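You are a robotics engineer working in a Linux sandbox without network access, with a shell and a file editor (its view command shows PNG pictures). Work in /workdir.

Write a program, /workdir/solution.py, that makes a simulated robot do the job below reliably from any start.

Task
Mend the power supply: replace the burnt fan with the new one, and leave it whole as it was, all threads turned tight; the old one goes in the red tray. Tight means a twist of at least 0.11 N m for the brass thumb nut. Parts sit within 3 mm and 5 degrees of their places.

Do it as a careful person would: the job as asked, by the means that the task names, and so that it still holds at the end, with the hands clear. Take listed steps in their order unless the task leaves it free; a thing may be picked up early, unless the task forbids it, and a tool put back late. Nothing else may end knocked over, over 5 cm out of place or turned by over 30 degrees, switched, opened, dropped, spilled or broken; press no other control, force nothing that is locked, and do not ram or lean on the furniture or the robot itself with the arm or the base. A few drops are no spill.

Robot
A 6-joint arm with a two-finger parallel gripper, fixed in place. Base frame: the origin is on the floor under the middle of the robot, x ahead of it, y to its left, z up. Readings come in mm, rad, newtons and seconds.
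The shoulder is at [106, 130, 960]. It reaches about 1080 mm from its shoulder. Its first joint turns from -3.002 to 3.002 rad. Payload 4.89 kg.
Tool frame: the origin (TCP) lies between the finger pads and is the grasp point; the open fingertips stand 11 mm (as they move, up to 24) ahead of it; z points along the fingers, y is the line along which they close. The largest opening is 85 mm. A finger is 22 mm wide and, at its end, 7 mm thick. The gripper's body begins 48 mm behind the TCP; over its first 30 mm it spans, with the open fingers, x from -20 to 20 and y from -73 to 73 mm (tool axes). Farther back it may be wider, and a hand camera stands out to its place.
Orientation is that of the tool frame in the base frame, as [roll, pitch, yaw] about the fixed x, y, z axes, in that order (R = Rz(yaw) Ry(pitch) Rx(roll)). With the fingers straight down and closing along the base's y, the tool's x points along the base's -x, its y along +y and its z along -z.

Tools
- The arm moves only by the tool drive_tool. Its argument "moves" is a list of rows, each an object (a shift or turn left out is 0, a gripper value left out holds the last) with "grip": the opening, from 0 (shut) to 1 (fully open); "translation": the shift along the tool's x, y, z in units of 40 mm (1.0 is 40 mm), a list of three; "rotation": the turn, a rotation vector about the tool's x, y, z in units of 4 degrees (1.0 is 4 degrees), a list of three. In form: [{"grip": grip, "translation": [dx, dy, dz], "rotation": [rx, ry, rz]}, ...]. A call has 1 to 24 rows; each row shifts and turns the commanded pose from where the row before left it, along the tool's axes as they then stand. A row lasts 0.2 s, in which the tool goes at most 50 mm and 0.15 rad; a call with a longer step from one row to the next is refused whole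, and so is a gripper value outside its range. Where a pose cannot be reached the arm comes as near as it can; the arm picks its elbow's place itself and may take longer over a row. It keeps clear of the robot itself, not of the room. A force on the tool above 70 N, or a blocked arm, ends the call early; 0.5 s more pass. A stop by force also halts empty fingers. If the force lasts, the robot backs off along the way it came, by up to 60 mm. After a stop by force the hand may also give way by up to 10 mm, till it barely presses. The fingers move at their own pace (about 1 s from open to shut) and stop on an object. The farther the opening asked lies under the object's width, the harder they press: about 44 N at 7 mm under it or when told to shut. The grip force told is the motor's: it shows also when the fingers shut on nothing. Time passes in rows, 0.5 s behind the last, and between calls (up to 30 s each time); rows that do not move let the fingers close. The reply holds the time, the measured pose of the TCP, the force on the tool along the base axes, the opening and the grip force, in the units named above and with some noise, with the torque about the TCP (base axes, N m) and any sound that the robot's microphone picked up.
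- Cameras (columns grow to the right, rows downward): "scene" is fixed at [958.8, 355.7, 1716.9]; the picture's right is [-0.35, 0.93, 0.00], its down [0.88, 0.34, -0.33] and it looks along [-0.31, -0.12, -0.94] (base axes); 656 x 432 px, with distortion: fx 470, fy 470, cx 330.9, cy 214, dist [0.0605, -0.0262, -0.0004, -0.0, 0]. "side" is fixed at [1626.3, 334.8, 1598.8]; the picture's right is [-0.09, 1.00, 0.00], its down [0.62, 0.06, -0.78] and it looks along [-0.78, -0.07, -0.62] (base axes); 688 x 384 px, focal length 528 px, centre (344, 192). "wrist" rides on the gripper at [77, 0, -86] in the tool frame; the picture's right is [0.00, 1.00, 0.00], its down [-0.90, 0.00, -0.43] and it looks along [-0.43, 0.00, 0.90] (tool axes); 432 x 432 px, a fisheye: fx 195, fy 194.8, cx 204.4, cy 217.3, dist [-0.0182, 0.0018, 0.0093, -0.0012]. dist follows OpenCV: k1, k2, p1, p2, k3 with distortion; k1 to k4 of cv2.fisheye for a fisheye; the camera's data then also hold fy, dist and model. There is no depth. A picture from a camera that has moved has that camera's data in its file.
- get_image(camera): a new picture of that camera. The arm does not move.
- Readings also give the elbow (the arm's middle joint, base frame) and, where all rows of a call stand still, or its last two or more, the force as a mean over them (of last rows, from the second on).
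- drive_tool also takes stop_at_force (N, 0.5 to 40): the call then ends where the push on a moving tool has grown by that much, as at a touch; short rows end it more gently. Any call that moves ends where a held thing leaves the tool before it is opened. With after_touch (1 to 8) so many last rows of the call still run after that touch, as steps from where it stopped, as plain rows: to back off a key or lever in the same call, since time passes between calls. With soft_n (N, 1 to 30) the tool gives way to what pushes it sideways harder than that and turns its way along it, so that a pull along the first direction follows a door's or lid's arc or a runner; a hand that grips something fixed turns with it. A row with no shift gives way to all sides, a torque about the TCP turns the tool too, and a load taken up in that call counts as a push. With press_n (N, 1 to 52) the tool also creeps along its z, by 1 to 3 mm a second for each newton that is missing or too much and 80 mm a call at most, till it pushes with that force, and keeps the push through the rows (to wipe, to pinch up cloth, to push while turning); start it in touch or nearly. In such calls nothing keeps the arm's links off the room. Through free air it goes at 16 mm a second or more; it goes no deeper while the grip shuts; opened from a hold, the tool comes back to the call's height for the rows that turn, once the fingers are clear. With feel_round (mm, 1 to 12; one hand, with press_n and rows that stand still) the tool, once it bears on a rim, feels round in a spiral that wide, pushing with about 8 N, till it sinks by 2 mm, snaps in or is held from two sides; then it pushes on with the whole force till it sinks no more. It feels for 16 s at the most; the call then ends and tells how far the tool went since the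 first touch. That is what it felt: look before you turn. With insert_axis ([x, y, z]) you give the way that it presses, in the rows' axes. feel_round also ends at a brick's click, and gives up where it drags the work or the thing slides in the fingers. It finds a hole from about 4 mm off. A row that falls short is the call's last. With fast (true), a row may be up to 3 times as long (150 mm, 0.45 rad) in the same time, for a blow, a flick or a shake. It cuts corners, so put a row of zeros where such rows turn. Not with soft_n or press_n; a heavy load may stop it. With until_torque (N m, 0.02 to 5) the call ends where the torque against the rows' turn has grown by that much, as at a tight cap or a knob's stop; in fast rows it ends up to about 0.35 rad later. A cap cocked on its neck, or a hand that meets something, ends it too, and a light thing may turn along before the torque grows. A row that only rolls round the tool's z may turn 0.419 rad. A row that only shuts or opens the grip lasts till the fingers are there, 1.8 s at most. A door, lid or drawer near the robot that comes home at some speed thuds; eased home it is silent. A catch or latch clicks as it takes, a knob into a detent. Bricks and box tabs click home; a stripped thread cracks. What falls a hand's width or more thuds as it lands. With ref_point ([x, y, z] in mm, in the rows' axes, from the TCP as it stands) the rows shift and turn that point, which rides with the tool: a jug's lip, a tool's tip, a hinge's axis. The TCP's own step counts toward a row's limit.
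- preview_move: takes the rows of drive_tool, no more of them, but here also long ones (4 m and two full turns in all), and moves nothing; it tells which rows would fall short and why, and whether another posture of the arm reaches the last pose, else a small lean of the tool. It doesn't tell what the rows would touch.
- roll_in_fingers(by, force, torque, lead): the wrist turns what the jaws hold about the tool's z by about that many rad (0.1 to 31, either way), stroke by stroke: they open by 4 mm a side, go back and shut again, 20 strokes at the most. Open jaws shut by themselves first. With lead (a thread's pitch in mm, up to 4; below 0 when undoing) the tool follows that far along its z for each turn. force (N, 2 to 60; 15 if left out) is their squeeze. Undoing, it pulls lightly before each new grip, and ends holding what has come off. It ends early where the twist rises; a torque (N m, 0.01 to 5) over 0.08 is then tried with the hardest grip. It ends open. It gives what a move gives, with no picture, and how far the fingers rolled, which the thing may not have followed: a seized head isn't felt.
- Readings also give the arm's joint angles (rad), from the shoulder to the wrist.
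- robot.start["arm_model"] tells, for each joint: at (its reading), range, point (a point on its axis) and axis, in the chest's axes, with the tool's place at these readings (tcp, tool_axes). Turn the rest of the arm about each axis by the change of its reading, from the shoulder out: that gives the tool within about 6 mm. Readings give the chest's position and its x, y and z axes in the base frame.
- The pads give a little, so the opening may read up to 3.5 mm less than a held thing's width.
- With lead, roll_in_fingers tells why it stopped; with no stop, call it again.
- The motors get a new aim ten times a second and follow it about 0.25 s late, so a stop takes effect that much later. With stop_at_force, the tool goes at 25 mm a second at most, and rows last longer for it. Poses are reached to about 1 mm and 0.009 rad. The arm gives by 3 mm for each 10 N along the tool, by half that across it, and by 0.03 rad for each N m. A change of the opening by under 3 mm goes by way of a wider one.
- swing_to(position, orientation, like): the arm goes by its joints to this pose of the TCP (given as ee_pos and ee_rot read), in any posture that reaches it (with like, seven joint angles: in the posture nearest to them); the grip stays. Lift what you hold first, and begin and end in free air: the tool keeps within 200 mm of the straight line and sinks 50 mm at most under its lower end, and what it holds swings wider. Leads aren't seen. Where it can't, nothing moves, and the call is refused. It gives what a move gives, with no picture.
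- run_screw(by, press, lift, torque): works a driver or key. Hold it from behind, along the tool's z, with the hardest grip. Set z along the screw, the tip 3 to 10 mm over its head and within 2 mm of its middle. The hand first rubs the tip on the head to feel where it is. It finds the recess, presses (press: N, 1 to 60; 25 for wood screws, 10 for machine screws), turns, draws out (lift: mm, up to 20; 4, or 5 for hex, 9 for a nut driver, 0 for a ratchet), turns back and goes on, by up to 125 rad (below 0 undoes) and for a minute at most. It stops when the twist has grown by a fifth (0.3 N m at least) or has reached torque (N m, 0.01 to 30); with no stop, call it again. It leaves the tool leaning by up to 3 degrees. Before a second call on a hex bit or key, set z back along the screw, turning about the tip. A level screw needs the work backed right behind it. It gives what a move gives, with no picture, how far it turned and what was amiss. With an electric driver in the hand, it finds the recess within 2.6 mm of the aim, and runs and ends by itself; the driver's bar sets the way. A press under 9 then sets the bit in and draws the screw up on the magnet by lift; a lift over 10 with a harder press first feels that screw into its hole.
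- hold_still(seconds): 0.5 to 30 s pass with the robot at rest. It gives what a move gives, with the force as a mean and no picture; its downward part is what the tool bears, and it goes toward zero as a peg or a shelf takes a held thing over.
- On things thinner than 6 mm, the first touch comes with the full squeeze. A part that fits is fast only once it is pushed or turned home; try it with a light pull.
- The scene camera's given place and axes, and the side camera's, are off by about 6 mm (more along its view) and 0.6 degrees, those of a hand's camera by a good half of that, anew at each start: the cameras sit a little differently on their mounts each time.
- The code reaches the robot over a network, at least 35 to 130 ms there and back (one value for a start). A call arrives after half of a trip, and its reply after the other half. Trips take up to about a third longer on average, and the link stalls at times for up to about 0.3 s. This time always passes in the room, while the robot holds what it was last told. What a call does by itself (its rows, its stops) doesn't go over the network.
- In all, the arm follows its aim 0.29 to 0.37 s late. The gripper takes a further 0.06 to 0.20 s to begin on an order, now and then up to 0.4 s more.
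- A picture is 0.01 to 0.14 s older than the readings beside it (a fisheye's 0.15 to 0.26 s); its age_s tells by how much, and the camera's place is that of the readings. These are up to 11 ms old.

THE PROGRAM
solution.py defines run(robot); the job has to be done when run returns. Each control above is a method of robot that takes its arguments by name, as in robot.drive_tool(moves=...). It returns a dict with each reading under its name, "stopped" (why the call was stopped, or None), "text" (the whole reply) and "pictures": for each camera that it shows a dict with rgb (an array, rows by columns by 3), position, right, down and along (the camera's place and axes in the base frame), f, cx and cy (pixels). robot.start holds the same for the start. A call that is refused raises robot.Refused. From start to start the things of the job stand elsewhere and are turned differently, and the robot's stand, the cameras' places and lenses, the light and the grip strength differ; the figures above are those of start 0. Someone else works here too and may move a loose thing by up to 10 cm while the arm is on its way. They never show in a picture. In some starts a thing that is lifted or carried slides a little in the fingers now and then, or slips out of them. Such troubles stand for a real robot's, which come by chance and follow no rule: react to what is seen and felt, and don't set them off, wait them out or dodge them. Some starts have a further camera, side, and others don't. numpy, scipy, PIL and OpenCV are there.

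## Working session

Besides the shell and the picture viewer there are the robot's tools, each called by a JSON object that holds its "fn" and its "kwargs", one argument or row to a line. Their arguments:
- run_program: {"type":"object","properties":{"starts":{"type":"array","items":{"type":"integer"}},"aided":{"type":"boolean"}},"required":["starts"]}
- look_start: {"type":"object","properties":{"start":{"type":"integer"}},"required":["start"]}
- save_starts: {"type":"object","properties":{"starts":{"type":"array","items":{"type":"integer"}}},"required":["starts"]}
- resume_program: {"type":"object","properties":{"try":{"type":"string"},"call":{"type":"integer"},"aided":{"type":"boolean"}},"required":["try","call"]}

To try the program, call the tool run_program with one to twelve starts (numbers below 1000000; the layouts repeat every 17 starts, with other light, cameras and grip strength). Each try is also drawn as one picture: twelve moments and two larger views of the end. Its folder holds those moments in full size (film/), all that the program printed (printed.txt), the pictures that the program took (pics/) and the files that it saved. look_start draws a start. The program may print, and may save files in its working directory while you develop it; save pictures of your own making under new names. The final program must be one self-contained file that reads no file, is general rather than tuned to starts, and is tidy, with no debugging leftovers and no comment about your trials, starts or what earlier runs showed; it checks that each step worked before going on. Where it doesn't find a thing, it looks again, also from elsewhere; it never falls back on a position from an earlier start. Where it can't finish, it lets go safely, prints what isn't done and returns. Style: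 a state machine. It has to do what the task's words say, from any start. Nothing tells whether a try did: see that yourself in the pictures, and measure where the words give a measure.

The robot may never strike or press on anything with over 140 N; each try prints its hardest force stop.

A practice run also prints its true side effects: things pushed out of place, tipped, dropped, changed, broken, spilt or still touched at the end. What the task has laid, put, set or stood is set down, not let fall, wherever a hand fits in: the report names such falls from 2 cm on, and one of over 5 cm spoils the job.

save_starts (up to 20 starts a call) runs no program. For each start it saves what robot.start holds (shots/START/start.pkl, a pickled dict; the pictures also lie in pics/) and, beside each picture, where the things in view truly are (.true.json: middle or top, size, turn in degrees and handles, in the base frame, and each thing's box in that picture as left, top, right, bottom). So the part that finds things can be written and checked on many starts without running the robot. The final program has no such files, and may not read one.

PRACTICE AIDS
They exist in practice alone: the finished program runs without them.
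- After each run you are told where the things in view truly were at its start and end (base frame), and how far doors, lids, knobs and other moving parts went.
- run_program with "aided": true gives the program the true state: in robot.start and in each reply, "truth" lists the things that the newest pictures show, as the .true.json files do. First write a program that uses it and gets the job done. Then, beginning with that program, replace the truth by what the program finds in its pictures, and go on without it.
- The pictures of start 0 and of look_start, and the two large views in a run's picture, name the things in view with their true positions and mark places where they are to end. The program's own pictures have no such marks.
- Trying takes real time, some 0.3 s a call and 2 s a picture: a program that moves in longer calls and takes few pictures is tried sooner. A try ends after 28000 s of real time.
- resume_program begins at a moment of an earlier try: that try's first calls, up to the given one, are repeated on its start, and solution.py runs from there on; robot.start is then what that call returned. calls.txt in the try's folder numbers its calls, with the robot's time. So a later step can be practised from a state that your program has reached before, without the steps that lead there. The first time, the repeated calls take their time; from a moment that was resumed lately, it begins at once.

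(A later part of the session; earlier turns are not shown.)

{"fn": "run_program", "kwargs": {
  "starts": [40,41,42,43,44,45,46,47,48,49,50,51],
  "aided": false
}}

```text
start 40: the program ran to its end; ended at 1221 s after 400 calls; force stops 0; side effects: none; picture: runs/029_start40/film.png
truly, at the start (base frame, mm): power supply module middle [908.0, -87.0, 791.0], turned -128.0 degrees; new fan middle [939.0, 168.0, 760.0], turned 42.0 degrees; blue fan guard middle [882.0, -120.0, 822.0], turned -128.0 degrees; brass thumb nut middle [878.0, -92.0, 832.0], turned -128.0 degrees; brass thumb nut middle [885.0, -148.0, 832.0], turned -128.0 degrees; burnt fan middle [882.0, -120.0, 808.0], turned -128.0 degrees; red tray top [939.0, -278.0, 754.0], turned -87.0 degrees
truly, at the end (base frame, mm): power supply module middle [905.0, -86.0, 791.0], turned -129.0 degrees; new fan middle [878.0, -119.0, 808.0], turned -129.0 degrees; blue fan guard middle [878.0, -119.0, 822.0], turned -129.0 degrees; brass thumb nut middle [876.0, -91.0, 832.0], turned 8.0 degrees; brass thumb nut middle [882.0, -147.0, 832.0], turned 13.0 degrees; burnt fan middle [931.0, -275.0, 764.0], turned 3.0 degrees; red tray top [939.0, -278.0, 754.0], turned -87.0 degrees; red tray middle [939.0, -278.0, 761.0], turned -87.0 degrees; iron cord middle [1140.0, -72.0, 755.0]; soldering station plug middle [1175.0, -285.0, 792.0], turned -90.0 degrees; solder reel middle [1136.0, 22.0, 761.0], turned 0.0 degrees; soldering station cord middle [1208.0, -212.0, 765.0]; soldering iron middle [1168.0, 95.0, 789.0], turned 0.0 degrees
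truly, parts that move: station power switch turns from -12 (shut) to 12 (open) degrees: -12 at the start, -12 to -12 on the way, -12 at the end; top grey drawer unit drawer slides from 0 (shut) to 455 (open) mm: 0 at the start, 0 to 0 on the way, 0 at the end; temperature dial turns from -125 (shut) to 125 (open) degrees: -125 at the start, -125 to -125 on the way, -125 at the end
Done; the nuts bore 0.18 and 0.18 N m.

start 41: the program ran to its end; ended at 1238 s after 401 calls; force stops 0; side effects: none; picture: runs/029_start41/film.png
truly, at the start (base frame, mm): power supply module middle [592.0, 570.0, 791.0], turned -55.0 degrees; new fan middle [527.0, 734.0, 760.0], turned -108.0 degrees; blue fan guard middle [616.0, 536.0, 822.0], turned -55.0 degrees; brass thumb nut middle [588.0, 541.0, 832.0], turned -55.0 degrees; brass thumb nut middle [644.0, 531.0, 832.0], turned -55.0 degrees; burnt fan middle [616.0, 536.0, 808.0], turned -55.0 degrees; red tray top [759.0, 459.0, 754.0], turned -29.0 degrees
truly, at the end (base frame, mm): power supply module middle [592.0, 569.0, 791.0], turned -56.0 degrees; new fan middle [616.0, 533.0, 808.0], turned 124.0 degrees; blue fan guard middle [616.0, 533.0, 822.0], turned -56.0 degrees; brass thumb nut middle [588.0, 539.0, 832.0], turned 86.0 degrees; brass thumb nut middle [644.0, 529.0, 832.0], turned 87.0 degrees; burnt fan middle [758.0, 458.0, 764.0], turned 61.0 degrees; red tray top [759.0, 459.0, 754.0], turned -29.0 degrees; red tray middle [759.0, 459.0, 761.0], turned -29.0 degrees; soldering station plug middle [926.0, 594.0, 792.0], turned -45.0 degrees; iron cord middle [751.0, 721.0, 755.0]; soldering station cord middle [898.0, 670.0, 765.0]; solder reel middle [681.0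, 784.0, 761.0], turned 45.0 degrees; soldering iron middle [652.0, 858.0, 789.0], turned 45.0 degrees; iron stand middle [660.0, 866.0, 779.0], turned -45.0 degrees; brass wool tip cleaner middle [755.0, 857.0, 763.0], turned -45.0 degrees; station power switch middle [908.0, 818.0, 809.0], turned to -12.0 degrees (shut -12.0, open 12.0)
truly, parts that move: station power switch turns from -12 (shut) to 12 (open) degrees: -12 at the start, -12 to -12 on the way, -12 at the end; top grey drawer unit drawer slides from 0 (shut) to 455 (open) mm: 0 at the start, 0 to 0 on the way, 0 at the end; temperature dial turns from -125 (shut) to 125 (open) degrees: -125 at the start, -125 to -125 on the way, -125 at the end
Done; the nuts bore 0.17 and 0.18 N m.

start 42: the program ran to its end; ended at 1224 s after 389 calls; force stops 0; side effects: none; picture: runs/029_start42/film.png
truly, at the start (base frame, mm): power supply module middle [706.0, 430.0, 791.0], turned -54.0 degrees; new fan middle [486.0, 627.0, 760.0], turned 84.0 degrees; blue fan guard middle [731.0, 396.0, 822.0], turned -54.0 degrees; brass thumb nut middle [703.0, 400.0, 832.0], turned -54.0 degrees; brass thumb nut middle [759.0, 392.0, 832.0], turned -54.0 degrees; burnt fan middle [731.0, 396.0, 808.0], turned -54.0 degrees; red tray top [847.0, 335.0, 754.0], turned -42.0 degrees
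truly, at the end (base frame, mm): power supply module middle [704.0, 429.0, 791.0], turned -54.0 degrees; new fan middle [729.0, 394.0, 808.0], turned -54.0 degrees; blue fan guard middle [729.0, 394.0, 822.0], turned -53.0 degrees; brass thumb nut middle [701.0, 399.0, 832.0], turned 91.0 degrees; brass thumb nut middle [757.0, 390.0, 832.0], turned 91.0 degrees; burnt fan middle [845.0, 333.0, 764.0], turned 48.0 degrees; red tray top [847.0, 335.0, 754.0], turned -42.0 degrees; red tray middle [847.0, 335.0, 761.0], turned -42.0 degrees; soldering station plug middle [1032.0, 488.0, 792.0], turned -45.0 degrees; iron cord middle [857.0, 615.0, 755.0]; soldering station cord middle [1004.0, 564.0, 765.0]; solder reel middle [787.0, 677.0, 761.0], turned 45.0 degrees; soldering iron middle [758.0, 752.0, 789.0], turned 45.0 degrees
truly, parts that move: top grey drawer unit drawer slides from 0 (shut) to 455 (open) mm: 0 at the start, 0 to 0 on the way, 0 at the end; station power switch turns from -12 (shut) to 12 (open) degrees: -12 at the start, -12 to -12 on the way, -12 at the end; temperature dial turns from -125 (shut) to 125 (open) degrees: -125 at the start, -125 to -125 on the way, -125 at the end
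Done; the nuts bore 0.17 and 0.19 N m.

start 43: the program ran to its end; ended at 1195 s after 372 calls; force stops 0; side effects: none; picture: runs/029_start43/film.png
truly, at the start (base frame, mm): power supply module middle [543.0, 513.0, 791.0], turned -31.0 degrees; new fan middle [452.0, 759.0, 760.0], turned -32.0 degrees; blue fan guard middle [579.0, 491.0, 822.0], turned -31.0 degrees; brass thumb nut middle [552.0, 484.0, 832.0], turned -31.0 degrees; brass thumb nut middle [607.0, 498.0, 832.0], turned -31.0 degrees; burnt fan middle [579.0, 491.0, 808.0], turned -31.0 degrees; red tray top [723.0, 441.0, 754.0], turned -55.0 degrees; red tray middle [723.0, 441.0, 761.0], turned -55.0 degrees
truly, at the end (base frame, mm): power supply module middle [543.0, 510.0, 791.0], turned -32.0 degrees; new fan middle [579.0, 488.0, 808.0], turned -121.0 degrees; blue fan guard middle [579.0, 488.0, 822.0], turned -31.0 degrees; brass thumb nut middle [551.0, 482.0, 832.0], turned 116.0 degrees; brass thumb nut middle [606.0, 495.0, 832.0], turned 113.0 degrees; burnt fan middle [730.0, 439.0, 764.0], turned 35.0 degrees; red tray top [723.0, 440.0, 754.0], turned -55.0 degrees; red tray middle [723.0, 440.0, 761.0], turned -55.0 degrees; soldering station plug middle [891.0, 559.0, 792.0], turned -45.0 degrees; iron cord middle [715.0, 685.0, 755.0]; soldering station cord middle [863.0, 634.0, 765.0]; solder reel middle [646.0, 748.0, 761.0], turned 45.0 degrees; soldering iron middle [617.0, 822.0, 789.0], turned 45.0 degrees; iron stand middle [625.0, 830.0, 779.0], turned -45.0 degrees; brass wool tip cleaner middle [720.0, 822.0, 763.0], turned -45.0 degrees; station power switch middle [872.0, 782.0, 809.0], turned to -12.0 degrees (shut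 -12.0, open 12.0)
truly, parts that move: station power switch turns from -12 (shut) to 12 (open) degrees: -12 at the start, -12 to -12 on the way, -12 at the end; temperature dial turns from -125 (shut) to 125 (open) degrees: -125 at the start, -125 to -125 on the way, -125 at the end
Done; the nuts bore 0.20 and 0.17 N m.

start 44: the program ran to its end; ended at 1263 s after 409 calls; force stops 0; side effects: none; picture: runs/029_start44/film.png
truly, at the start (base frame, mm): power supply module middle [689.0, 575.0, 791.0], turned -49.0 degrees; new fan middle [536.0, 686.0, 760.0], turned -27.0 degrees; blue fan guard middle [717.0, 544.0, 822.0], turned -49.0 degrees; brass thumb nut middle [688.0, 546.0, 832.0], turned -49.0 degrees; brass thumb nut middle [745.0, 542.0, 832.0], turned -49.0 degrees; burnt fan middle [717.0, 544.0, 808.0], turned -49.0 degrees; red tray top [788.0, 420.0, 754.0], turned -48.0 degrees
truly, at the end (base frame, mm): power supply module middle [688.0, 574.0, 791.0], turned -50.0 degrees; new fan middle [714.0, 541.0, 808.0], turned -50.0 degrees; blue fan guard middle [715.0, 542.0, 822.0], turned -49.0 degrees; brass thumb nut middle [687.0, 544.0, 832.0], turned 93.0 degrees; brass thumb nut middle [743.0, 539.0, 832.0], turned 98.0 degrees; burnt fan middle [787.0, 418.0, 764.0], turned 43.0 degrees; red tray top [788.0, 420.0, 754.0], turned -48.0 degrees; red tray middle [788.0, 420.0, 761.0], turned -48.0 degrees; soldering station plug middle [997.0, 594.0, 792.0], turned -45.0 degrees; iron cord middle [822.0, 720.0, 755.0]; soldering station cord middle [969.0, 669.0, 765.0]; solder reel middle [752.0, 783.0, 761.0], turned 45.0 degrees; soldering iron middle [723.0, 857.0, 789.0], turned 45.0 degrees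; station power switch middle [979.0, 817.0, 809.0], turned to -12.0 degrees (shut -12.0, open 12.0); brass wool tip cleaner middle [826.0, 857.0, 763.0], turned -45.0 degrees; iron stand middle [731.0, 865.0, 779.0], turned -45.0 degrees
truly, parts that move: station power switch turns from -12 (shut) to 12 (open) degrees: -12 at the start, -12 to -12 on the way, -12 at the end; top grey drawer unit drawer slides from 0 (shut) to 455 (open) mm: 0 at the start, 0 to 0 on the way, 0 at the end; temperature dial turns from -125 (shut) to 125 (open) degrees: -125 at the start, -125 to -125 on the way, -125 at the end
FIT: the hand bears on something
Done; the nuts bore 0.18 and 0.17 N m.

start 45: the program ran to its end; ended at 1147 s after 398 calls; force stops 0; side effects: none; picture: runs/029_start45/film.png
truly, at the start (base frame, mm): power supply module middle [568.0, 531.0, 791.0], turned -22.0 degrees; new fan middle [422.0, 669.0, 760.0], turned -20.0 degrees; blue fan guard middle [607.0, 515.0, 822.0], turned -22.0 degrees; brass thumb nut middle [581.0, 504.0, 832.0], turned -22.0 degrees; brass thumb nut middle [633.0, 527.0, 832.0], turned -22.0 degrees; burnt fan middle [607.0, 515.0, 808.0], turned -22.0 degrees; red tray top [694.0, 385.0, 754.0], turned -55.0 degrees
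truly, at the end (base frame, mm): power supply module middle [567.0, 529.0, 791.0], turned -24.0 degrees; new fan middle [605.0, 512.0, 808.0], turned -114.0 degrees; blue fan guard middle [605.0, 512.0, 822.0], turned -24.0 degrees; brass thumb nut middle [579.0, 502.0, 832.0], turned 115.0 degrees; brass thumb nut middle [632.0, 523.0, 832.0], turned 123.0 degrees; burnt fan middle [692.0, 393.0, 764.0], turned 35.0 degrees; red tray top [693.0, 387.0, 754.0], turned -55.0 degrees; red tray middle [693.0, 387.0, 761.0], turned -55.0 degrees; soldering station plug middle [891.0, 559.0, 792.0], turned -45.0 degrees; iron cord middle [716.0, 685.0, 755.0]; soldering station cord middle [863.0, 634.0, 765.0]; solder reel middle [646.0, 748.0, 761.0], turned 45.0 degrees; soldering iron middle [617.0, 822.0, 789.0], turned 45.0 degrees; station power switch middle [873.0, 782.0, 809.0], turned to -12.0 degrees (shut -12.0, open 12.0); brass wool tip cleaner middle [720.0, 822.0, 763.0], turned -45.0 degrees; iron stand middle [625.0, 830.0, 779.0], turned -45.0 degrees
truly, parts that move: station power switch turns from -12 (shut) to 12 (open) degrees: -12 at the start, -12 to -12 on the way, -12 at the end; top grey drawer unit drawer slides from 0 (shut) to 455 (open) mm: 0 at the start, 0 to 0 on the way, 0 at the end; temperature dial turns from -125 (shut) to 125 (open) degrees: -125 at the start, -125 to -125 on the way, -125 at the end
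Done; the nuts bore 0.18 and 0.18 N m.

start 46: the program ran to its end; ended at 1176 s after 369 calls; force stops 0; side effects: none; picture: runs/029_start46/film.png
truly, at the start (base frame, mm): power supply module middle [549.0, 544.0, 791.0], turned -71.0 degrees; new fan middle [429.0, 701.0, 760.0], turned 58.0 degrees; blue fan guard middle [563.0, 505.0, 822.0], turned -71.0 degrees; brass thumb nut middle [537.0, 517.0, 832.0], turned -71.0 degrees; brass thumb nut middle [588.0, 492.0, 832.0], turned -71.0 degrees; burnt fan middle [563.0, 505.0, 808.0], turned -71.0 degrees; red tray top [728.0, 442.0, 754.0], turned -34.0 degrees
truly, at the end (base frame, mm): power supply module middle [549.0, 543.0, 791.0], turned -72.0 degrees; new fan middle [561.0, 502.0, 808.0], turned -72.0 degrees; blue fan guard middle [562.0, 502.0, 822.0], turned -72.0 degrees; brass thumb nut middle [537.0, 515.0, 832.0], turned 70.0 degrees; brass thumb nut middle [587.0, 490.0, 832.0], turned 71.0 degrees; burnt fan middle [727.0, 441.0, 764.0], turned 56.0 degrees; red tray top [728.0, 442.0, 754.0], turned -34.0 degrees; red tray middle [728.0, 442.0, 761.0], turned -34.0 degrees; iron cord middle [715.0, 685.0, 755.0]; soldering station plug middle [891.0, 559.0, 792.0], turned -45.0 degrees; solder reel middle [646.0, 748.0, 761.0], turned 45.0 degrees; soldering station cord middle [863.0, 634.0, 765.0]; soldering iron middle [617.0, 822.0, 789.0], turned 45.0 degrees; iron stand middle [625.0, 830.0, 779.0], turned -45.0 degrees
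truly, parts that move: station power switch turns from -12 (shut) to 12 (open) degrees: -12 at the start, -12 to -12 on the way, -12 at the end; top grey drawer unit drawer slides from 0 (shut) to 455 (open) mm: 0 at the start, 0 to 0 on the way, 0 at the end; temperature dial turns from -125 (shut) to 125 (open) degrees: -125 at the start, -125 to -125 on the way, -125 at the end
Done; the nuts bore 0.20 and 0.18 N m.

start 47: the program ran to its end; ended at 1189 s after 404 calls; force stops 0; side effects: none; picture: runs/029_start47/film.png
truly, at the start (base frame, mm): power supply module middle [712.0, 499.0, 791.0], turned -25.0 degrees; new fan middle [575.0, 594.0, 760.0], turned 137.0 degrees; blue fan guard middle [750.0, 481.0, 822.0], turned -25.0 degrees; brass thumb nut middle [724.0, 471.0, 832.0], turned -25.0 degrees; brass thumb nut middle [777.0, 491.0, 832.0], turned -25.0 degrees; burnt fan middle [750.0, 481.0, 808.0], turned -25.0 degrees; red tray top [809.0, 345.0, 754.0], turned -57.0 degrees
truly, at the end (base frame, mm): power supply module middle [713.0, 499.0, 791.0], turned -24.0 degrees; new fan middle [751.0, 483.0, 808.0], turned 66.0 degrees; blue fan guard middle [752.0, 483.0, 822.0], turned -24.0 degrees; brass thumb nut middle [725.0, 472.0, 832.0], turned 118.0 degrees; brass thumb nut middle [778.0, 492.0, 832.0], turned 118.0 degrees; burnt fan middle [805.0, 345.0, 764.0], turned 33.0 degrees; red tray top [809.0, 345.0, 754.0], turned -57.0 degrees; red tray middle [809.0, 345.0, 761.0], turned -57.0 degrees; iron cord middle [857.0, 615.0, 755.0]; soldering station plug middle [1032.0, 488.0, 792.0], turned -45.0 degrees; soldering station cord middle [1004.0, 564.0, 765.0]; solder reel middle [787.0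, 677.0, 761.0], turned 45.0 degrees; soldering iron middle [758.0, 752.0, 789.0], turned 45.0 degrees; station power switch middle [1014.0, 712.0, 809.0], turned to -12.0 degrees (shut -12.0, open 12.0); brass wool tip cleaner middle [861.0, 751.0, 763.0], turned -45.0 degrees; iron stand middle [766.0, 760.0, 779.0], turned -45.0 degrees
truly, parts that move: station power switch turns from -12 (shut) to 12 (open) degrees: -12 at the start, -12 to -12 on the way, -12 at the end; top grey drawer unit drawer slides from 0 (shut) to 455 (open) mm: 0 at the start, 0 to 0 on the way, 0 at the end; temperature dial turns from -125 (shut) to 125 (open) degrees: -125 at the start, -125 to -125 on the way, -125 at the end
Done; the nuts bore 0.18 and 0.18 N m.

start 48: the program ran to its end; ended at 1189 s after 370 calls; force stops 0; side effects: none; picture: runs/029_start48/film.png
truly, at the start (base frame, mm): power supply module middle [641.0, 512.0, 791.0], turned -27.0 degrees; new fan middle [567.0, 420.0, 760.0], turned -136.0 degrees; blue fan guard middle [678.0, 493.0, 822.0], turned -27.0 degrees; brass thumb nut middle [651.0, 484.0, 832.0], turned -27.0 degrees; brass thumb nut middle [705.0, 501.0, 832.0], turned -27.0 degrees; burnt fan middle [678.0, 493.0, 808.0], turned -27.0 degrees; red tray top [823.0, 357.0, 754.0], turned -42.0 degrees
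truly, at the end (base frame, mm): power supply module middle [641.0, 512.0, 791.0], turned -29.0 degrees; new fan middle [677.0, 493.0, 808.0], turned 151.0 degrees; blue fan guard middle [677.0, 492.0, 822.0], turned -29.0 degrees; brass thumb nut middle [651.0, 484.0, 832.0], turned 113.0 degrees; brass thumb nut middle [705.0, 500.0, 832.0], turned 111.0 degrees; burnt fan middle [822.0, 357.0, 764.0], turned 48.0 degrees; red tray top [823.0, 357.0, 754.0], turned -42.0 degrees; red tray middle [823.0, 357.0, 761.0], turned -42.0 degrees; iron cord middle [786.0, 615.0, 755.0]; soldering station plug middle [961.0, 488.0, 792.0], turned -45.0 degrees; soldering station cord middle [933.0, 564.0, 765.0]; solder reel middle [717.0, 677.0, 761.0], turned 45.0 degrees; soldering iron middle [687.0, 752.0, 789.0], turned 45.0 degrees; station power switch middle [943.0, 712.0, 809.0], turned to -12.0 degrees (shut -12.0, open 12.0); brass wool tip cleaner middle [790.0, 751.0, 763.0], turned -45.0 degrees; iron stand middle [695.0, 760.0, 779.0], turned -45.0 degrees
truly, parts that move: station power switch turns from -12 (shut) to 12 (open) degrees: -12 at the start, -12 to -12 on the way, -12 at the end; top grey drawer unit drawer slides from 0 (shut) to 455 (open) mm: 0 at the start, 0 to 0 on the way, 0 at the end; temperature dial turns from -125 (shut) to 125 (open) degrees: -125 at the start, -125 to -125 on the way, -125 at the end
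Done; the nuts bore 0.21 and 0.17 N m.

start 49: the program ran to its end; ended at 1200 s after 396 calls; force stops 0; side effects: none; picture: runs/029_start49/film.png
truly, at the start (base frame, mm): power supply module middle [572.0, 597.0, 791.0], turned -6.0 degrees; new fan middle [431.0, 795.0, 760.0], turned 61.0 degrees; blue fan guard middle [614.0, 593.0, 822.0], turned -6.0 degrees; brass thumb nut middle [592.0, 575.0, 832.0], turned -6.0 degrees; brass thumb nut middle [636.0, 611.0, 832.0], turned -6.0 degrees; burnt fan middle [614.0, 593.0, 808.0], turned -6.0 degrees; red tray top [722.0, 488.0, 754.0], turned -41.0 degrees; red tray middle [722.0, 488.0, 761.0], turned -41.0 degrees
truly, at the end (base frame, mm): power supply module middle [573.0, 596.0, 791.0], turned -7.0 degrees; new fan middle [614.0, 591.0, 808.0], turned -7.0 degrees; blue fan guard middle [615.0, 590.0, 822.0], turned -7.0 degrees; brass thumb nut middle [593.0, 573.0, 832.0], turned 139.0 degrees; brass thumb nut middle [637.0, 609.0, 832.0], turned 141.0 degrees; burnt fan middle [715.0, 484.0, 764.0], turned 49.0 degrees; red tray top [722.0, 488.0, 754.0], turned -41.0 degrees; red tray middle [722.0, 488.0, 761.0], turned -41.0 degrees; soldering station plug middle [891.0, 629.0, 792.0], turned -45.0 degrees; iron cord middle [716.0, 756.0, 755.0]; soldering station cord middle [863.0, 705.0, 765.0]; solder reel middle [646.0, 819.0, 761.0], turned 45.0 degrees; soldering iron middle [617.0, 893.0, 789.0], turned 45.0 degrees; station power switch middle [873.0, 853.0, 809.0], turned to -12.0 degrees (shut -12.0, open 12.0); brass wool tip cleaner middle [720.0, 892.0, 763.0], turned -45.0 degrees; temperature dial middle [847.0, 874.0, 774.0], turned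 to -125.0 degrees (shut -125.0, open 125.0)
truly, parts that move: station power switch turns from -12 (shut) to 12 (open) degrees: -12 at the start, -12 to -12 on the way, -12 at the end; top grey drawer unit drawer slides from 0 (shut) to 455 (open) mm: 0 at the start, 0 to 0 on the way, 0 at the end; temperature dial turns from -125 (shut) to 125 (open) degrees: -125 at the start, -125 to -125 on the way, -125 at the end
DISCARD: the red tray has been moved
Done; the nuts bore 0.17 and 0.20 N m.

start 50: the program ran to its end; ended at 1176 s after 379 calls; force stops 0; side effects: none; picture: runs/029_start50/film.png
truly, at the start (base frame, mm): power supply module middle [703.0, 510.0, 791.0], turned -13.0 degrees; new fan middle [655.0, 669.0, 760.0], turned -16.0 degrees; blue fan guard middle [744.0, 500.0, 822.0], turned -13.0 degrees; brass thumb nut middle [720.0, 485.0, 832.0], turned -13.0 degrees; brass thumb nut middle [768.0, 515.0, 832.0], turned -13.0 degrees; burnt fan middle [744.0, 500.0, 808.0], turned -13.0 degrees; red tray top [892.0, 438.0, 754.0], turned -39.0 degrees
truly, at the end (base frame, mm): power supply module middle [703.0, 507.0, 791.0], turned -15.0 degrees; new fan middle [743.0, 496.0, 808.0], turned -104.0 degrees; blue fan guard middle [743.0, 496.0, 822.0], turned -14.0 degrees; brass thumb nut middle [719.0, 482.0, 832.0], turned 132.0 degrees; brass thumb nut middle [768.0, 511.0, 832.0], turned 127.0 degrees; burnt fan middle [885.0, 434.0, 764.0], turned 52.0 degrees; red tray top [892.0, 438.0, 754.0], turned -39.0 degrees; red tray middle [892.0, 438.0, 761.0], turned -39.0 degrees; soldering station plug middle [1032.0, 559.0, 792.0], turned -45.0 degrees; iron cord middle [857.0, 685.0, 755.0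]; soldering station cord middle [1004.0, 634.0, 765.0]; solder reel middle [787.0, 748.0, 761.0], turned 45.0 degrees; soldering iron middle [758.0, 822.0, 789.0], turned 45.0 degrees; station power switch middle [1014.0, 782.0, 809.0], turned to -12.0 degrees (shut -12.0, open 12.0); brass wool tip cleaner middle [861.0, 822.0, 763.0], turned -45.0 degrees; iron stand middle [767.0, 830.0, 779.0], turned -45.0 degrees
truly, parts that move: station power switch turns from -12 (shut) to 12 (open) degrees: -12 at the start, -12 to -12 on the way, -12 at the end; top grey drawer unit drawer slides from 0 (shut) to 455 (open) mm: 0 at the start, 0 to 0 on the way, 0 at the end; temperature dial turns from -125 (shut) to 125 (open) degrees: -125 at the start, -125 to -125 on the way, -125 at the end
Done; the nuts bore 0.18 and 0.17 N m.

start 51: the program ran to its end; ended at 1177 s after 406 calls; force stops 0; side effects: none; picture: runs/029_start51/film.png
truly, at the start (base frame, mm): power supply module middle [740.0, 479.0, 791.0], turned -21.0 degrees; new fan middle [584.0, 534.0, 760.0], turned -41.0 degrees; blue fan guard middle [779.0, 464.0, 822.0], turned -21.0 degrees; brass thumb nut middle [753.0, 452.0, 832.0], turned -21.0 degrees; brass thumb nut middle [805.0, 475.0, 832.0], turned -21.0 degrees; burnt fan middle [779.0, 464.0, 808.0], turned -21.0 degrees; red tray top [881.0, 386.0, 754.0], turned -50.0 degrees
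truly, at the end (base frame, mm): power supply module middle [740.0, 479.0, 791.0], turned -21.0 degrees; new fan middle [780.0, 464.0, 808.0], turned -111.0 degrees; blue fan guard middle [780.0, 464.0, 822.0], turned -21.0 degrees; brass thumb nut middle [754.0, 452.0, 832.0], turned 122.0 degrees; brass thumb nut middle [805.0, 475.0, 832.0], turned 120.0 degrees; burnt fan middle [881.0, 386.0, 764.0], turned 41.0 degrees; red tray top [881.0, 386.0, 754.0], turned -50.0 degrees; red tray middle [881.0, 386.0, 761.0], turned -50.0 degrees; iron cord middle [893.0, 650.0, 755.0]; solder reel middle [823.0, 713.0, 761.0], turned 45.0 degrees; soldering station plug middle [1068.0, 523.0, 792.0], turned -45.0 degrees; soldering iron middle [794.0, 787.0, 789.0], turned 45.0 degrees; soldering station cord middle [1040.0, 599.0, 765.0]; iron stand middle [802.0, 795.0, 779.0], turned -45.0 degrees; brass wool tip cleaner middle [897.0, 786.0, 763.0], turned -45.0 degrees; station power switch middle [1049.0, 747.0, 809.0], turned to -12.0 degrees (shut -12.0, open 12.0)
truly, parts that move: station power switch turns from -12 (shut) to 12 (open) degrees: -12 at the start, -12 to -12 on the way, -12 at the end; top grey drawer unit drawer slides from 0 (shut) to 455 (open) mm: 0 at the start, 0 to 0 on the way, 0 at the end; temperature dial turns from -125 (shut) to 125 (open) degrees: -125 at the start, -125 to -125 on the way, -125 at the end
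Done; the nuts bore 0.18 and 0.18 N m.
```

```bash
cd /workdir && ls && cat build.sh && ls runs 2>/dev/null | tail -20
```

```text
__pycache__
build.sh
dev
pics
runs
shots
solution.py
start0
v
#!/bin/sh
# build.sh [extra files]: final parts, then any development files
cd /workdir; cat dev/p1_head.py dev/p2_vision.py dev/p3_arm.py dev/p4_bench.py dev/p5_hand.py dev/p6_job.py "$@" > solution.py; python3 -m py_compile solution.py
021_start32
022_start32
023_start32
024_start32
025_start32
026_start32
027_start32
028_start32
029_start40
029_start41
029_start42
029_start43
029_start44
029_start45
029_start46
029_start47
029_start48
029_start49
029_start50
029_start51
```

```bash
cd /workdir && wc -l dev/p*_*.py && cat dev/p1_head.py dev/p2_vision.py
```

```text
   98 dev/p1_head.py
  233 dev/p2_vision.py
  198 dev/p3_arm.py
  267 dev/p4_bench.py
  225 dev/p5_hand.py
  309 dev/p6_job.py
 1330 total
"""Replace the burnt fan of the power supply with the new one.

Lengths are in mm and angles in rad. The supply's frame has its origin in the middle of the fan
seat, on the lid, with x pointing away from the label and z up.
"""
from collections import Counter
from contextlib import suppress
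from enum import Enum, auto
from functools import partial
from itertools import product

import cv2
import numpy as np
from scipy.optimize import least_squares
from scipy.spatial.transform import Rotation

UP = np.array([0.0, 0.0, 1.0])
QUARTER = np.pi / 2


# ---------------------------------------------------------------- geometry

def wrap(angle, period=2 * np.pi):
    return (angle + period / 2) % period - period / 2


def gap(a, b):
    """The distance between two poses, seen from above."""
    return np.linalg.norm((a.p - b.p)[:2])


def turn(vector):
    return Rotation.from_rotvec(vector).as_matrix()


def turn_between(start, end):
    """The rotation vector, in the axes of start, that leads to end."""
    return Rotation.from_matrix(start.T @ end).as_rotvec()


def lean_and_roll(start, end):
    """The rotation vector (base axes) that brings start's z onto end's, and the turn about z that is then left."""
    axis = np.cross(start[:, 2], end[:, 2])
    lean = axis * np.arctan2(np.linalg.norm(axis), start[:, 2] @ end[:, 2]) / (np.linalg.norm(axis) + 1e-12)
    return lean, turn_between(turn(lean) @ start, end)[2]


class Pose:
    """A place p with axes R."""

    def __init__(self, p, R):
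        self.p, self.R = np.array(p, float), R

    @staticmethod
    def level(p, yaw):
        return Pose(p, turn(yaw * UP))

    @staticmethod
    def downward(p, yaw, lean=0.0):
        """The tool with its fingers down and its camera towards yaw; lean tips the camera down."""
        return Pose(p, turn(yaw * UP) @ np.diag([1.0, -1.0, -1.0]) @ turn([0.0, -lean, 0.0]))

    @property
    def yaw(self):
        return np.arctan2(self.R[1, 0], self.R[0, 0])

    @property
    def tilt(self):
        return np.arccos(np.clip(self.R[2, 2], -1, 1))

    def at(self, points):
        return np.asarray(points, float) @ self.R.T + self.p

    def local(self, points):
        return (np.asarray(points, float) - self.p) @ self.R

    def inverse(self):
        return Pose(-self.R.T @ self.p, self.R.T)

    def raised(self, height):
        return Pose(self.p + height * UP, self.R)

    def nudged(self, step):
        """Shifted by step[:3] and turned by step[3:], both in its own axes."""
        return Pose(self.at(step[:3]), self.R @ turn(step[3:]))

    def pitched(self, angle, depth):
        """Turned about its own y, through the point that lies depth under it."""
        R = self.R @ turn([0.0, angle, 0.0])
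        return Pose(self.p + depth * (R[:, 2] - self.R[:, 2]), R)

    def facing(self, yaw, period=QUARTER):
        """Of the poses that a square part looks alike in, the one turned nearest to yaw."""
        return Pose(self.p, self.R @ turn(np.round(wrap(yaw - self.yaw) / period) * period * UP))

    def __matmul__(self, other):
        return Pose(self.at(other.p), self.R @ other.R)


# ---------------------------------------------------------------- pictures

# Mixes of a picture's red, green and blue.
RED, GREY, PURE_RED, PURE_BLUE = (1.0, 0.0, 0.0), (0.3, 0.4, 0.3), (1.0, -1.0, 0.0), (-1.0, 0.0, 1.0)
BLUENESS, YELLOWNESS, BROWNNESS = (-0.4, 0.0, 1.0), (1.0, 0.0, -0.7), (1.0, 0.0, -0.5)
YAW_STEP = 0.06


def given_camera(picture):
    axes = np.array([picture["right"], picture["down"], picture["along"]]).T
    return Pose(picture["position"], Rotation.from_matrix(axes).as_matrix())


class View:
    """A picture with the pose of its camera and, for the hand camera, that of the tool."""

    def __init__(self, picture, camera, tool=None):
        self.data, self.camera, self.tool = picture, camera, tool
        self.rgb = picture["rgb"].astype(np.float32)

    def pixels(self, points):
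        x, y, z = np.moveaxis(self.camera.local(points), -1, 0)
        k = self.data.get("dist", np.zeros(5))
        if self.data.get("model") == "fisheye":
            radius = np.hypot(x, y) + 1e-9
            angle = np.arctan2(radius, z)
            gain = angle * np.polyval([k[3], k[2], k[1], k[0], 1.0], angle ** 2) / radius
            x, y, seen = x * gain, y * gain, angle < 1.05
        else:
            x, y, ahead = x / np.maximum(z, 1.0), y / np.maximum(z, 1.0), z > 1.0
            r2 = x * x + y * y
            gain = np.polyval([k[4], k[1], k[0], 1.0], r2)
            x, y = (x * gain + 2 * k[2] * x * y + k[3] * (r2 + 2 * x * x),
                    y * gain + 2 * k[3] * x * y + k[2] * (r2 + 2 * y * y))
            seen = ahead & (r2 < 1.5)
        f = self.data["f"]
        column, row = f * x + self.data["cx"], self.data.get("fy", f) * y + self.data["cy"]
        return np.where(seen, column, -9).astype(np.float32), np.where(seen, row, -9).astype(np.float32)

    def colours(self, points):
        """The colours at a two-dimensional array of points; black outside the picture."""
        return cv2.remap(self.rgb, *self.pixels(points), cv2.INTER_CUBIC)

    def plan(self, pose, reach, cell):
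        """A top view of a pose's x-y plane."""
        steps = np.arange(-round(reach / cell), round(reach / cell) + 1) * cell
        x, y = np.meshgrid(steps, steps)
        return self.colours(pose.at(np.dstack([x, y, np.zeros_like(x)])))

    def tint(self, pose, reach):
        """The ratio of blue to red round a pose."""
        red, _, blue = self.plan(pose, reach, 1.0).mean(axis=(0, 1))
        return blue / (red + 1.0)


class Outline:
    """The edges of a flat face: points, normals towards the brighter side, and their groups.

    It looks alike after a turn by period, is searched for in cells of that size, its edges are
    traced within reach, and a match has to score least.
    """

    def __init__(self, channel, period, least, cell=1.0, reach=1.6):
        self.channel, self.period, self.least, self.cell, self.reach = np.float32(channel), period, least, cell, reach
        self.points, self.normals, self.groups = np.zeros((0, 3)), np.zeros((0, 3)), np.zeros(0, int)

    def add(self, points, normals, group, z=0.0):
        self.points = np.vstack([self.points, np.c_[points, np.full(len(points), z)]])
        self.normals = np.vstack([self.normals, np.c_[normals, np.zeros(len(points))]])
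        self.groups = np.r_[self.groups, np.full(len(points), group)]
        return self

    def circle(self, radius, sign, count, group, middles=((0, 0),), z=0.0, off_axes=0.0):
        angles = (np.arange(count) + 0.5) * 2 * np.pi / count
        outward = np.c_[np.cos(angles), np.sin(angles)]
        outward = outward[np.abs(radius * outward).min(axis=1) >= off_axes]
        for middle in middles:
            self.add(middle + radius * outward, sign * outward, group, z)
        return self

    def box(self, half_x, half_y, count, group):
        along = np.linspace(-0.8, 0.8, count)[:, None]
        for normal in AXES:
            self.add((normal + along * normal[::-1]) * (half_x, half_y), np.tile(-normal, (count, 1)), group)
        return self


def guard_outline(depth):
    """The guard's frame, with its grille that far behind it."""
    outline = Outline(BLUENESS, QUARTER, 0.42).circle(2.4, 1, 16, 0, CORNERS).box(25, 25, 14, 1)
    for axis in AXES:
        for side in (axis[::-1], -axis[::-1]):
            outline.add(np.outer([9.2, 14.8, 20.0, 20.8], axis) + 1.5 * side, np.tile(-side, (4, 1)), 2, -depth)
    for group, (radius, sign) in enumerate([(7.8, -1), (10.7, 1), (13.4, -1), (16.2, 1), (18.8, -1)], 3):
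        outline.circle(radius, sign, 4 * round(0.6 * radius), group, z=-depth, off_axes=2.5)
    return outline.circle(22.1, 1, 52, 8, off_axes=2.5)


AXES = np.array([(1, 0), (0, 1), (-1, 0), (0, -1)])
CORNERS = np.array([(20.0, 20.0), (-20.0, 20.0), (-20.0, -20.0), (20.0, -20.0)])
VENT_HOLES = [(4.81 * i, 4.81 * j) for i in range(-4, 5) for j in range(-4, 5) if i * i + j * j <= 17]

GUARD_FACE, GUARD_BACK = guard_outline(0.0), guard_outline(6.0)
GUARD_SHAPE = Outline(PURE_BLUE, QUARTER, 0.66, cell=3.0).box(25, 25, 10, 0)
NEW_FAN_FACE = (Outline(RED, QUARTER, 0.4).circle(2.4, 1, 24, 0, CORNERS)
                .circle(8.8, 1, 40, 1, z=-1.4).circle(10.9, -1, 24, 2, z=-1.4))
NEW_FAN_SHAPE = Outline(RED, QUARTER, 0.66, cell=2.0).box(25, 25, 10, 0).circle(8.5, 1, 30, 1)
NEW_FAN_BACK = (Outline(RED, QUARTER, 0.55).circle(2.4, 1, 16, 0, CORNERS)
                .circle(22.3, 1, 52, 1, off_axes=2.5).circle(10.9, -1, 32, 2, z=-2.5, off_axes=2.5))
NEW_FAN_BACK_SHAPE = (Outline(RED, QUARTER, 0.66, cell=2.0).box(25, 25, 10, 0)
                      .circle(22, 1, 24, 1, off_axes=4).circle(10.5, -1, 20, 2))
NEW_FAN_EDGE = Outline(RED, np.pi, 0.86, cell=2.0).box(10, 25, 10, 0)
OLD_FAN_FACE = (Outline(BROWNNESS, QUARTER, 0.38).circle(2.4, 1, 12, 0, CORNERS)
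                .circle(8.8, 1, 24, 1, z=-1.4).circle(22.3, 1, 60, 2))
NUT_FACE = Outline(YELLOWNESS, YAW_STEP, 0.55, reach=1.4).circle(2.0, 1, 24, 0).circle(7.5, -1, 40, 1)
VENT_FACE = Outline(GREY, QUARTER, 0.4, reach=1.1).circle(1.4, 1, 8, 0, VENT_HOLES)
LID_EDGE = Outline(GREY, np.pi, 0.55, cell=3.0, reach=3.5).box(73.9, 49.3, 30, 0)
TRAY_RIM = Outline(PURE_RED, np.pi, 0.5, cell=3.0, reach=4.0).box(50, 55, 30, 0)


def search(view, outline, guess, reach, count=1, any_yaw=True):
    """The scores and poses, in the plane of a guess and within reach of it, that match the outline best."""
    cell = outline.cell
    size, half = int(np.ceil(np.linalg.norm(outline.points, axis=1).max() / cell)) + 1, round(reach / cell)
    image = cv2.GaussianBlur(view.plan(guess, (half + size) * cell, cell) @ outline.channel, (0, 0), 0.6)
    slopes = np.dstack([cv2.Sobel(image, cv2.CV_32F, *order) / 8 for order in ((1, 0), (0, 1))])
    slopes /= np.linalg.norm(slopes, axis=2, keepdims=True) + 2.0
    turns = round(outline.period / YAW_STEP) if any_yaw else 1
    yaws = (np.arange(turns) - turns // 2) * outline.period / turns
    scores = []
    for yaw in yaws:
        R = turn(yaw * UP)
        cells = np.round(outline.points @ R.T / cell).astype(int) + size
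        template = np.zeros((2 * size + 1, 2 * size + 1, 2), np.float32)
        np.add.at(template, (cells[:, 1], cells[:, 0]), (outline.normals @ R.T)[:, :2])
        scores.append(cv2.matchTemplate(slopes, template, cv2.TM_CCORR) / len(cells))
    best, best_yaw = np.max(scores, axis=0), yaws[np.argmax(scores, axis=0)]
    best[np.hypot(*np.ogrid[-half:half + 1, -half:half + 1]) > half + 0.5] = -1.0
    found = []
    for _ in range(count):
        row, column = np.unravel_index(best.argmax(), best.shape)
        place = (column - half) * cell, (row - half) * cell, 0.0
        found.append((best[row, column], guess @ Pose.level(place, best_yaw[row, column])))
        cv2.circle(best, (int(column), int(row)), size, -1.0, -1)
    return found


def best_first(found):
    return sorted(found, key=lambda hit: -hit[0])


def trace(view, pose, outline, reach):
    """Rays (camera axes) to the edges found beside the outline's points, and how clear they are."""
    offsets = np.linspace(-reach, reach, 25)
    lines = outline.points[:, None] + offsets[:, None] * outline.normals[:, None]
    half = 0.2 * outline.reach * outline.normals[:, None]
    rise = (view.colours(pose.at(lines + half)) - view.colours(pose.at(lines - half))) @ outline.channel
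    peak = rise.argmax(axis=1)
    inside = (peak > 0) & (peak < len(offsets) - 1)
    peak = np.clip(peak, 1, len(offsets) - 2)
    before, top, after = (rise[np.arange(len(peak)), peak + k] for k in (-1, 0, 1))
    shift = np.clip(0.5 * (after - before) / np.maximum(2 * top - before - after, 1e-3), -1, 1)
    offset = offsets[peak] + shift * (offsets[1] - offsets[0])
    rays = view.camera.local(pose.at(outline.points + offset[:, None] * outline.normals))
    return rays, inside * np.clip((top - 1.5) / 4.0, 0, 1)


def misfit(camera, pose, outline, rays, clarity):
    """How far the rays miss the outline. Blur widens a group's edges alike, so that is left out."""
    eye, directions = pose.local(camera.p), rays @ camera.R.T @ pose.R
    hits = eye - directions * ((eye[2] - outline.points[:, 2:]) / directions[:, 2:])
    errors = np.sum((hits - outline.points) * outline.normals, axis=1)
    weights = clarity * np.exp(-(errors / 0.8) ** 2) + 1e-9
    swell = np.bincount(outline.groups, errors * weights) / (np.bincount(outline.groups, weights) + 1e-9)
    return errors - np.clip(swell, -0.5, 0.5)[outline.groups]


# What a fit may change: shifts along x, y, z are 0, 1, 2 and turns about them 3, 4, 5.
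HEIGHT, LEVEL, LEVEL_ANY_HEIGHT, IN_FINGERS, FREE = [2], [0, 1, 5], [0, 1, 2, 5], [0, 1, 2, 4, 5], [0, 1, 2, 3, 4, 5]


def fit(view, pose, outline, freedoms=LEVEL):
    """Refines a pose on the picture's edges. Gives it with the share of the outline that was seen."""
    spread = np.eye(6)[freedoms] * (1, 1, 1, 0.03, 0.03, 0.03)
    for reach in (1.3, 1.0, 0.7, 0.6):
        rays, clarity = trace(view, pose, outline, reach * outline.reach)

        def errors(step):
            missed = misfit(view.camera, pose.nudged(step @ spread), outline, rays, clarity)
            return np.r_[clarity * missed, 0.05 * step]

        solved = least_squares(errors, np.zeros(len(spread)), loss="cauchy", f_scale=0.2 * reach * outline.reach)
        pose = pose.nudged(solved.x @ spread)
    close = np.abs(misfit(view.camera, pose, outline, rays, clarity)) < 0.25 * outline.reach
    return pose, float(np.mean(close & (clarity > 0.3)))


def match(view, outline, guesses, reach, freedoms=LEVEL, accept=lambda pose: True, any_yaw=True):
    """The pose of the outline within reach of one of the guesses, or None."""
    found = [hit for guess in guesses for hit in search(view, outline, guess, reach, 2, any_yaw)]
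    for score, pose in best_first(found):
        if score > outline.least and accept(pose):
            pose, share = fit(view, pose, outline, freedoms)
            return pose if share > 0.3 else None
    return None


def calibrate(views, poses, outline, mount):
    """The hand camera's pose on the tool, from several views of one level face that stands still.

    Gives it with the face's pose and the typical miss.
    """
    traces = [trace(view, pose, outline, 0.6 * outline.reach) for view, pose in zip(views, poses)]
    weights = [clarity for _, clarity in traces]

    def unpack(unknowns):
        return (mount.nudged(unknowns[:6] * (1, 1, 1, 0.002, 0.002, 0.002)),
                Pose.level(poses[0].p + unknowns[6:9], poses[0].yaw + 0.03 * unknowns[9]))

    def misses(unknowns):
        camera, face = unpack(unknowns)
        return [misfit(view.tool @ camera, face, outline, *traced) for view, traced in zip(views, traces)]

    def errors(unknowns):
        return np.concatenate([w * m for w, m in zip(weights, misses(unknowns))] + [0.3 * unknowns[:6]])

    unknowns = np.zeros(10)
    for _ in range(4):
        unknowns = least_squares(errors, unknowns).x
        weights = [clarity / np.hypot(1, m / 0.3) for (_, clarity), m in zip(traces, misses(unknowns))]
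    return (*unpack(unknowns), float(np.median(np.abs(np.concatenate(misses(unknowns))))))
```

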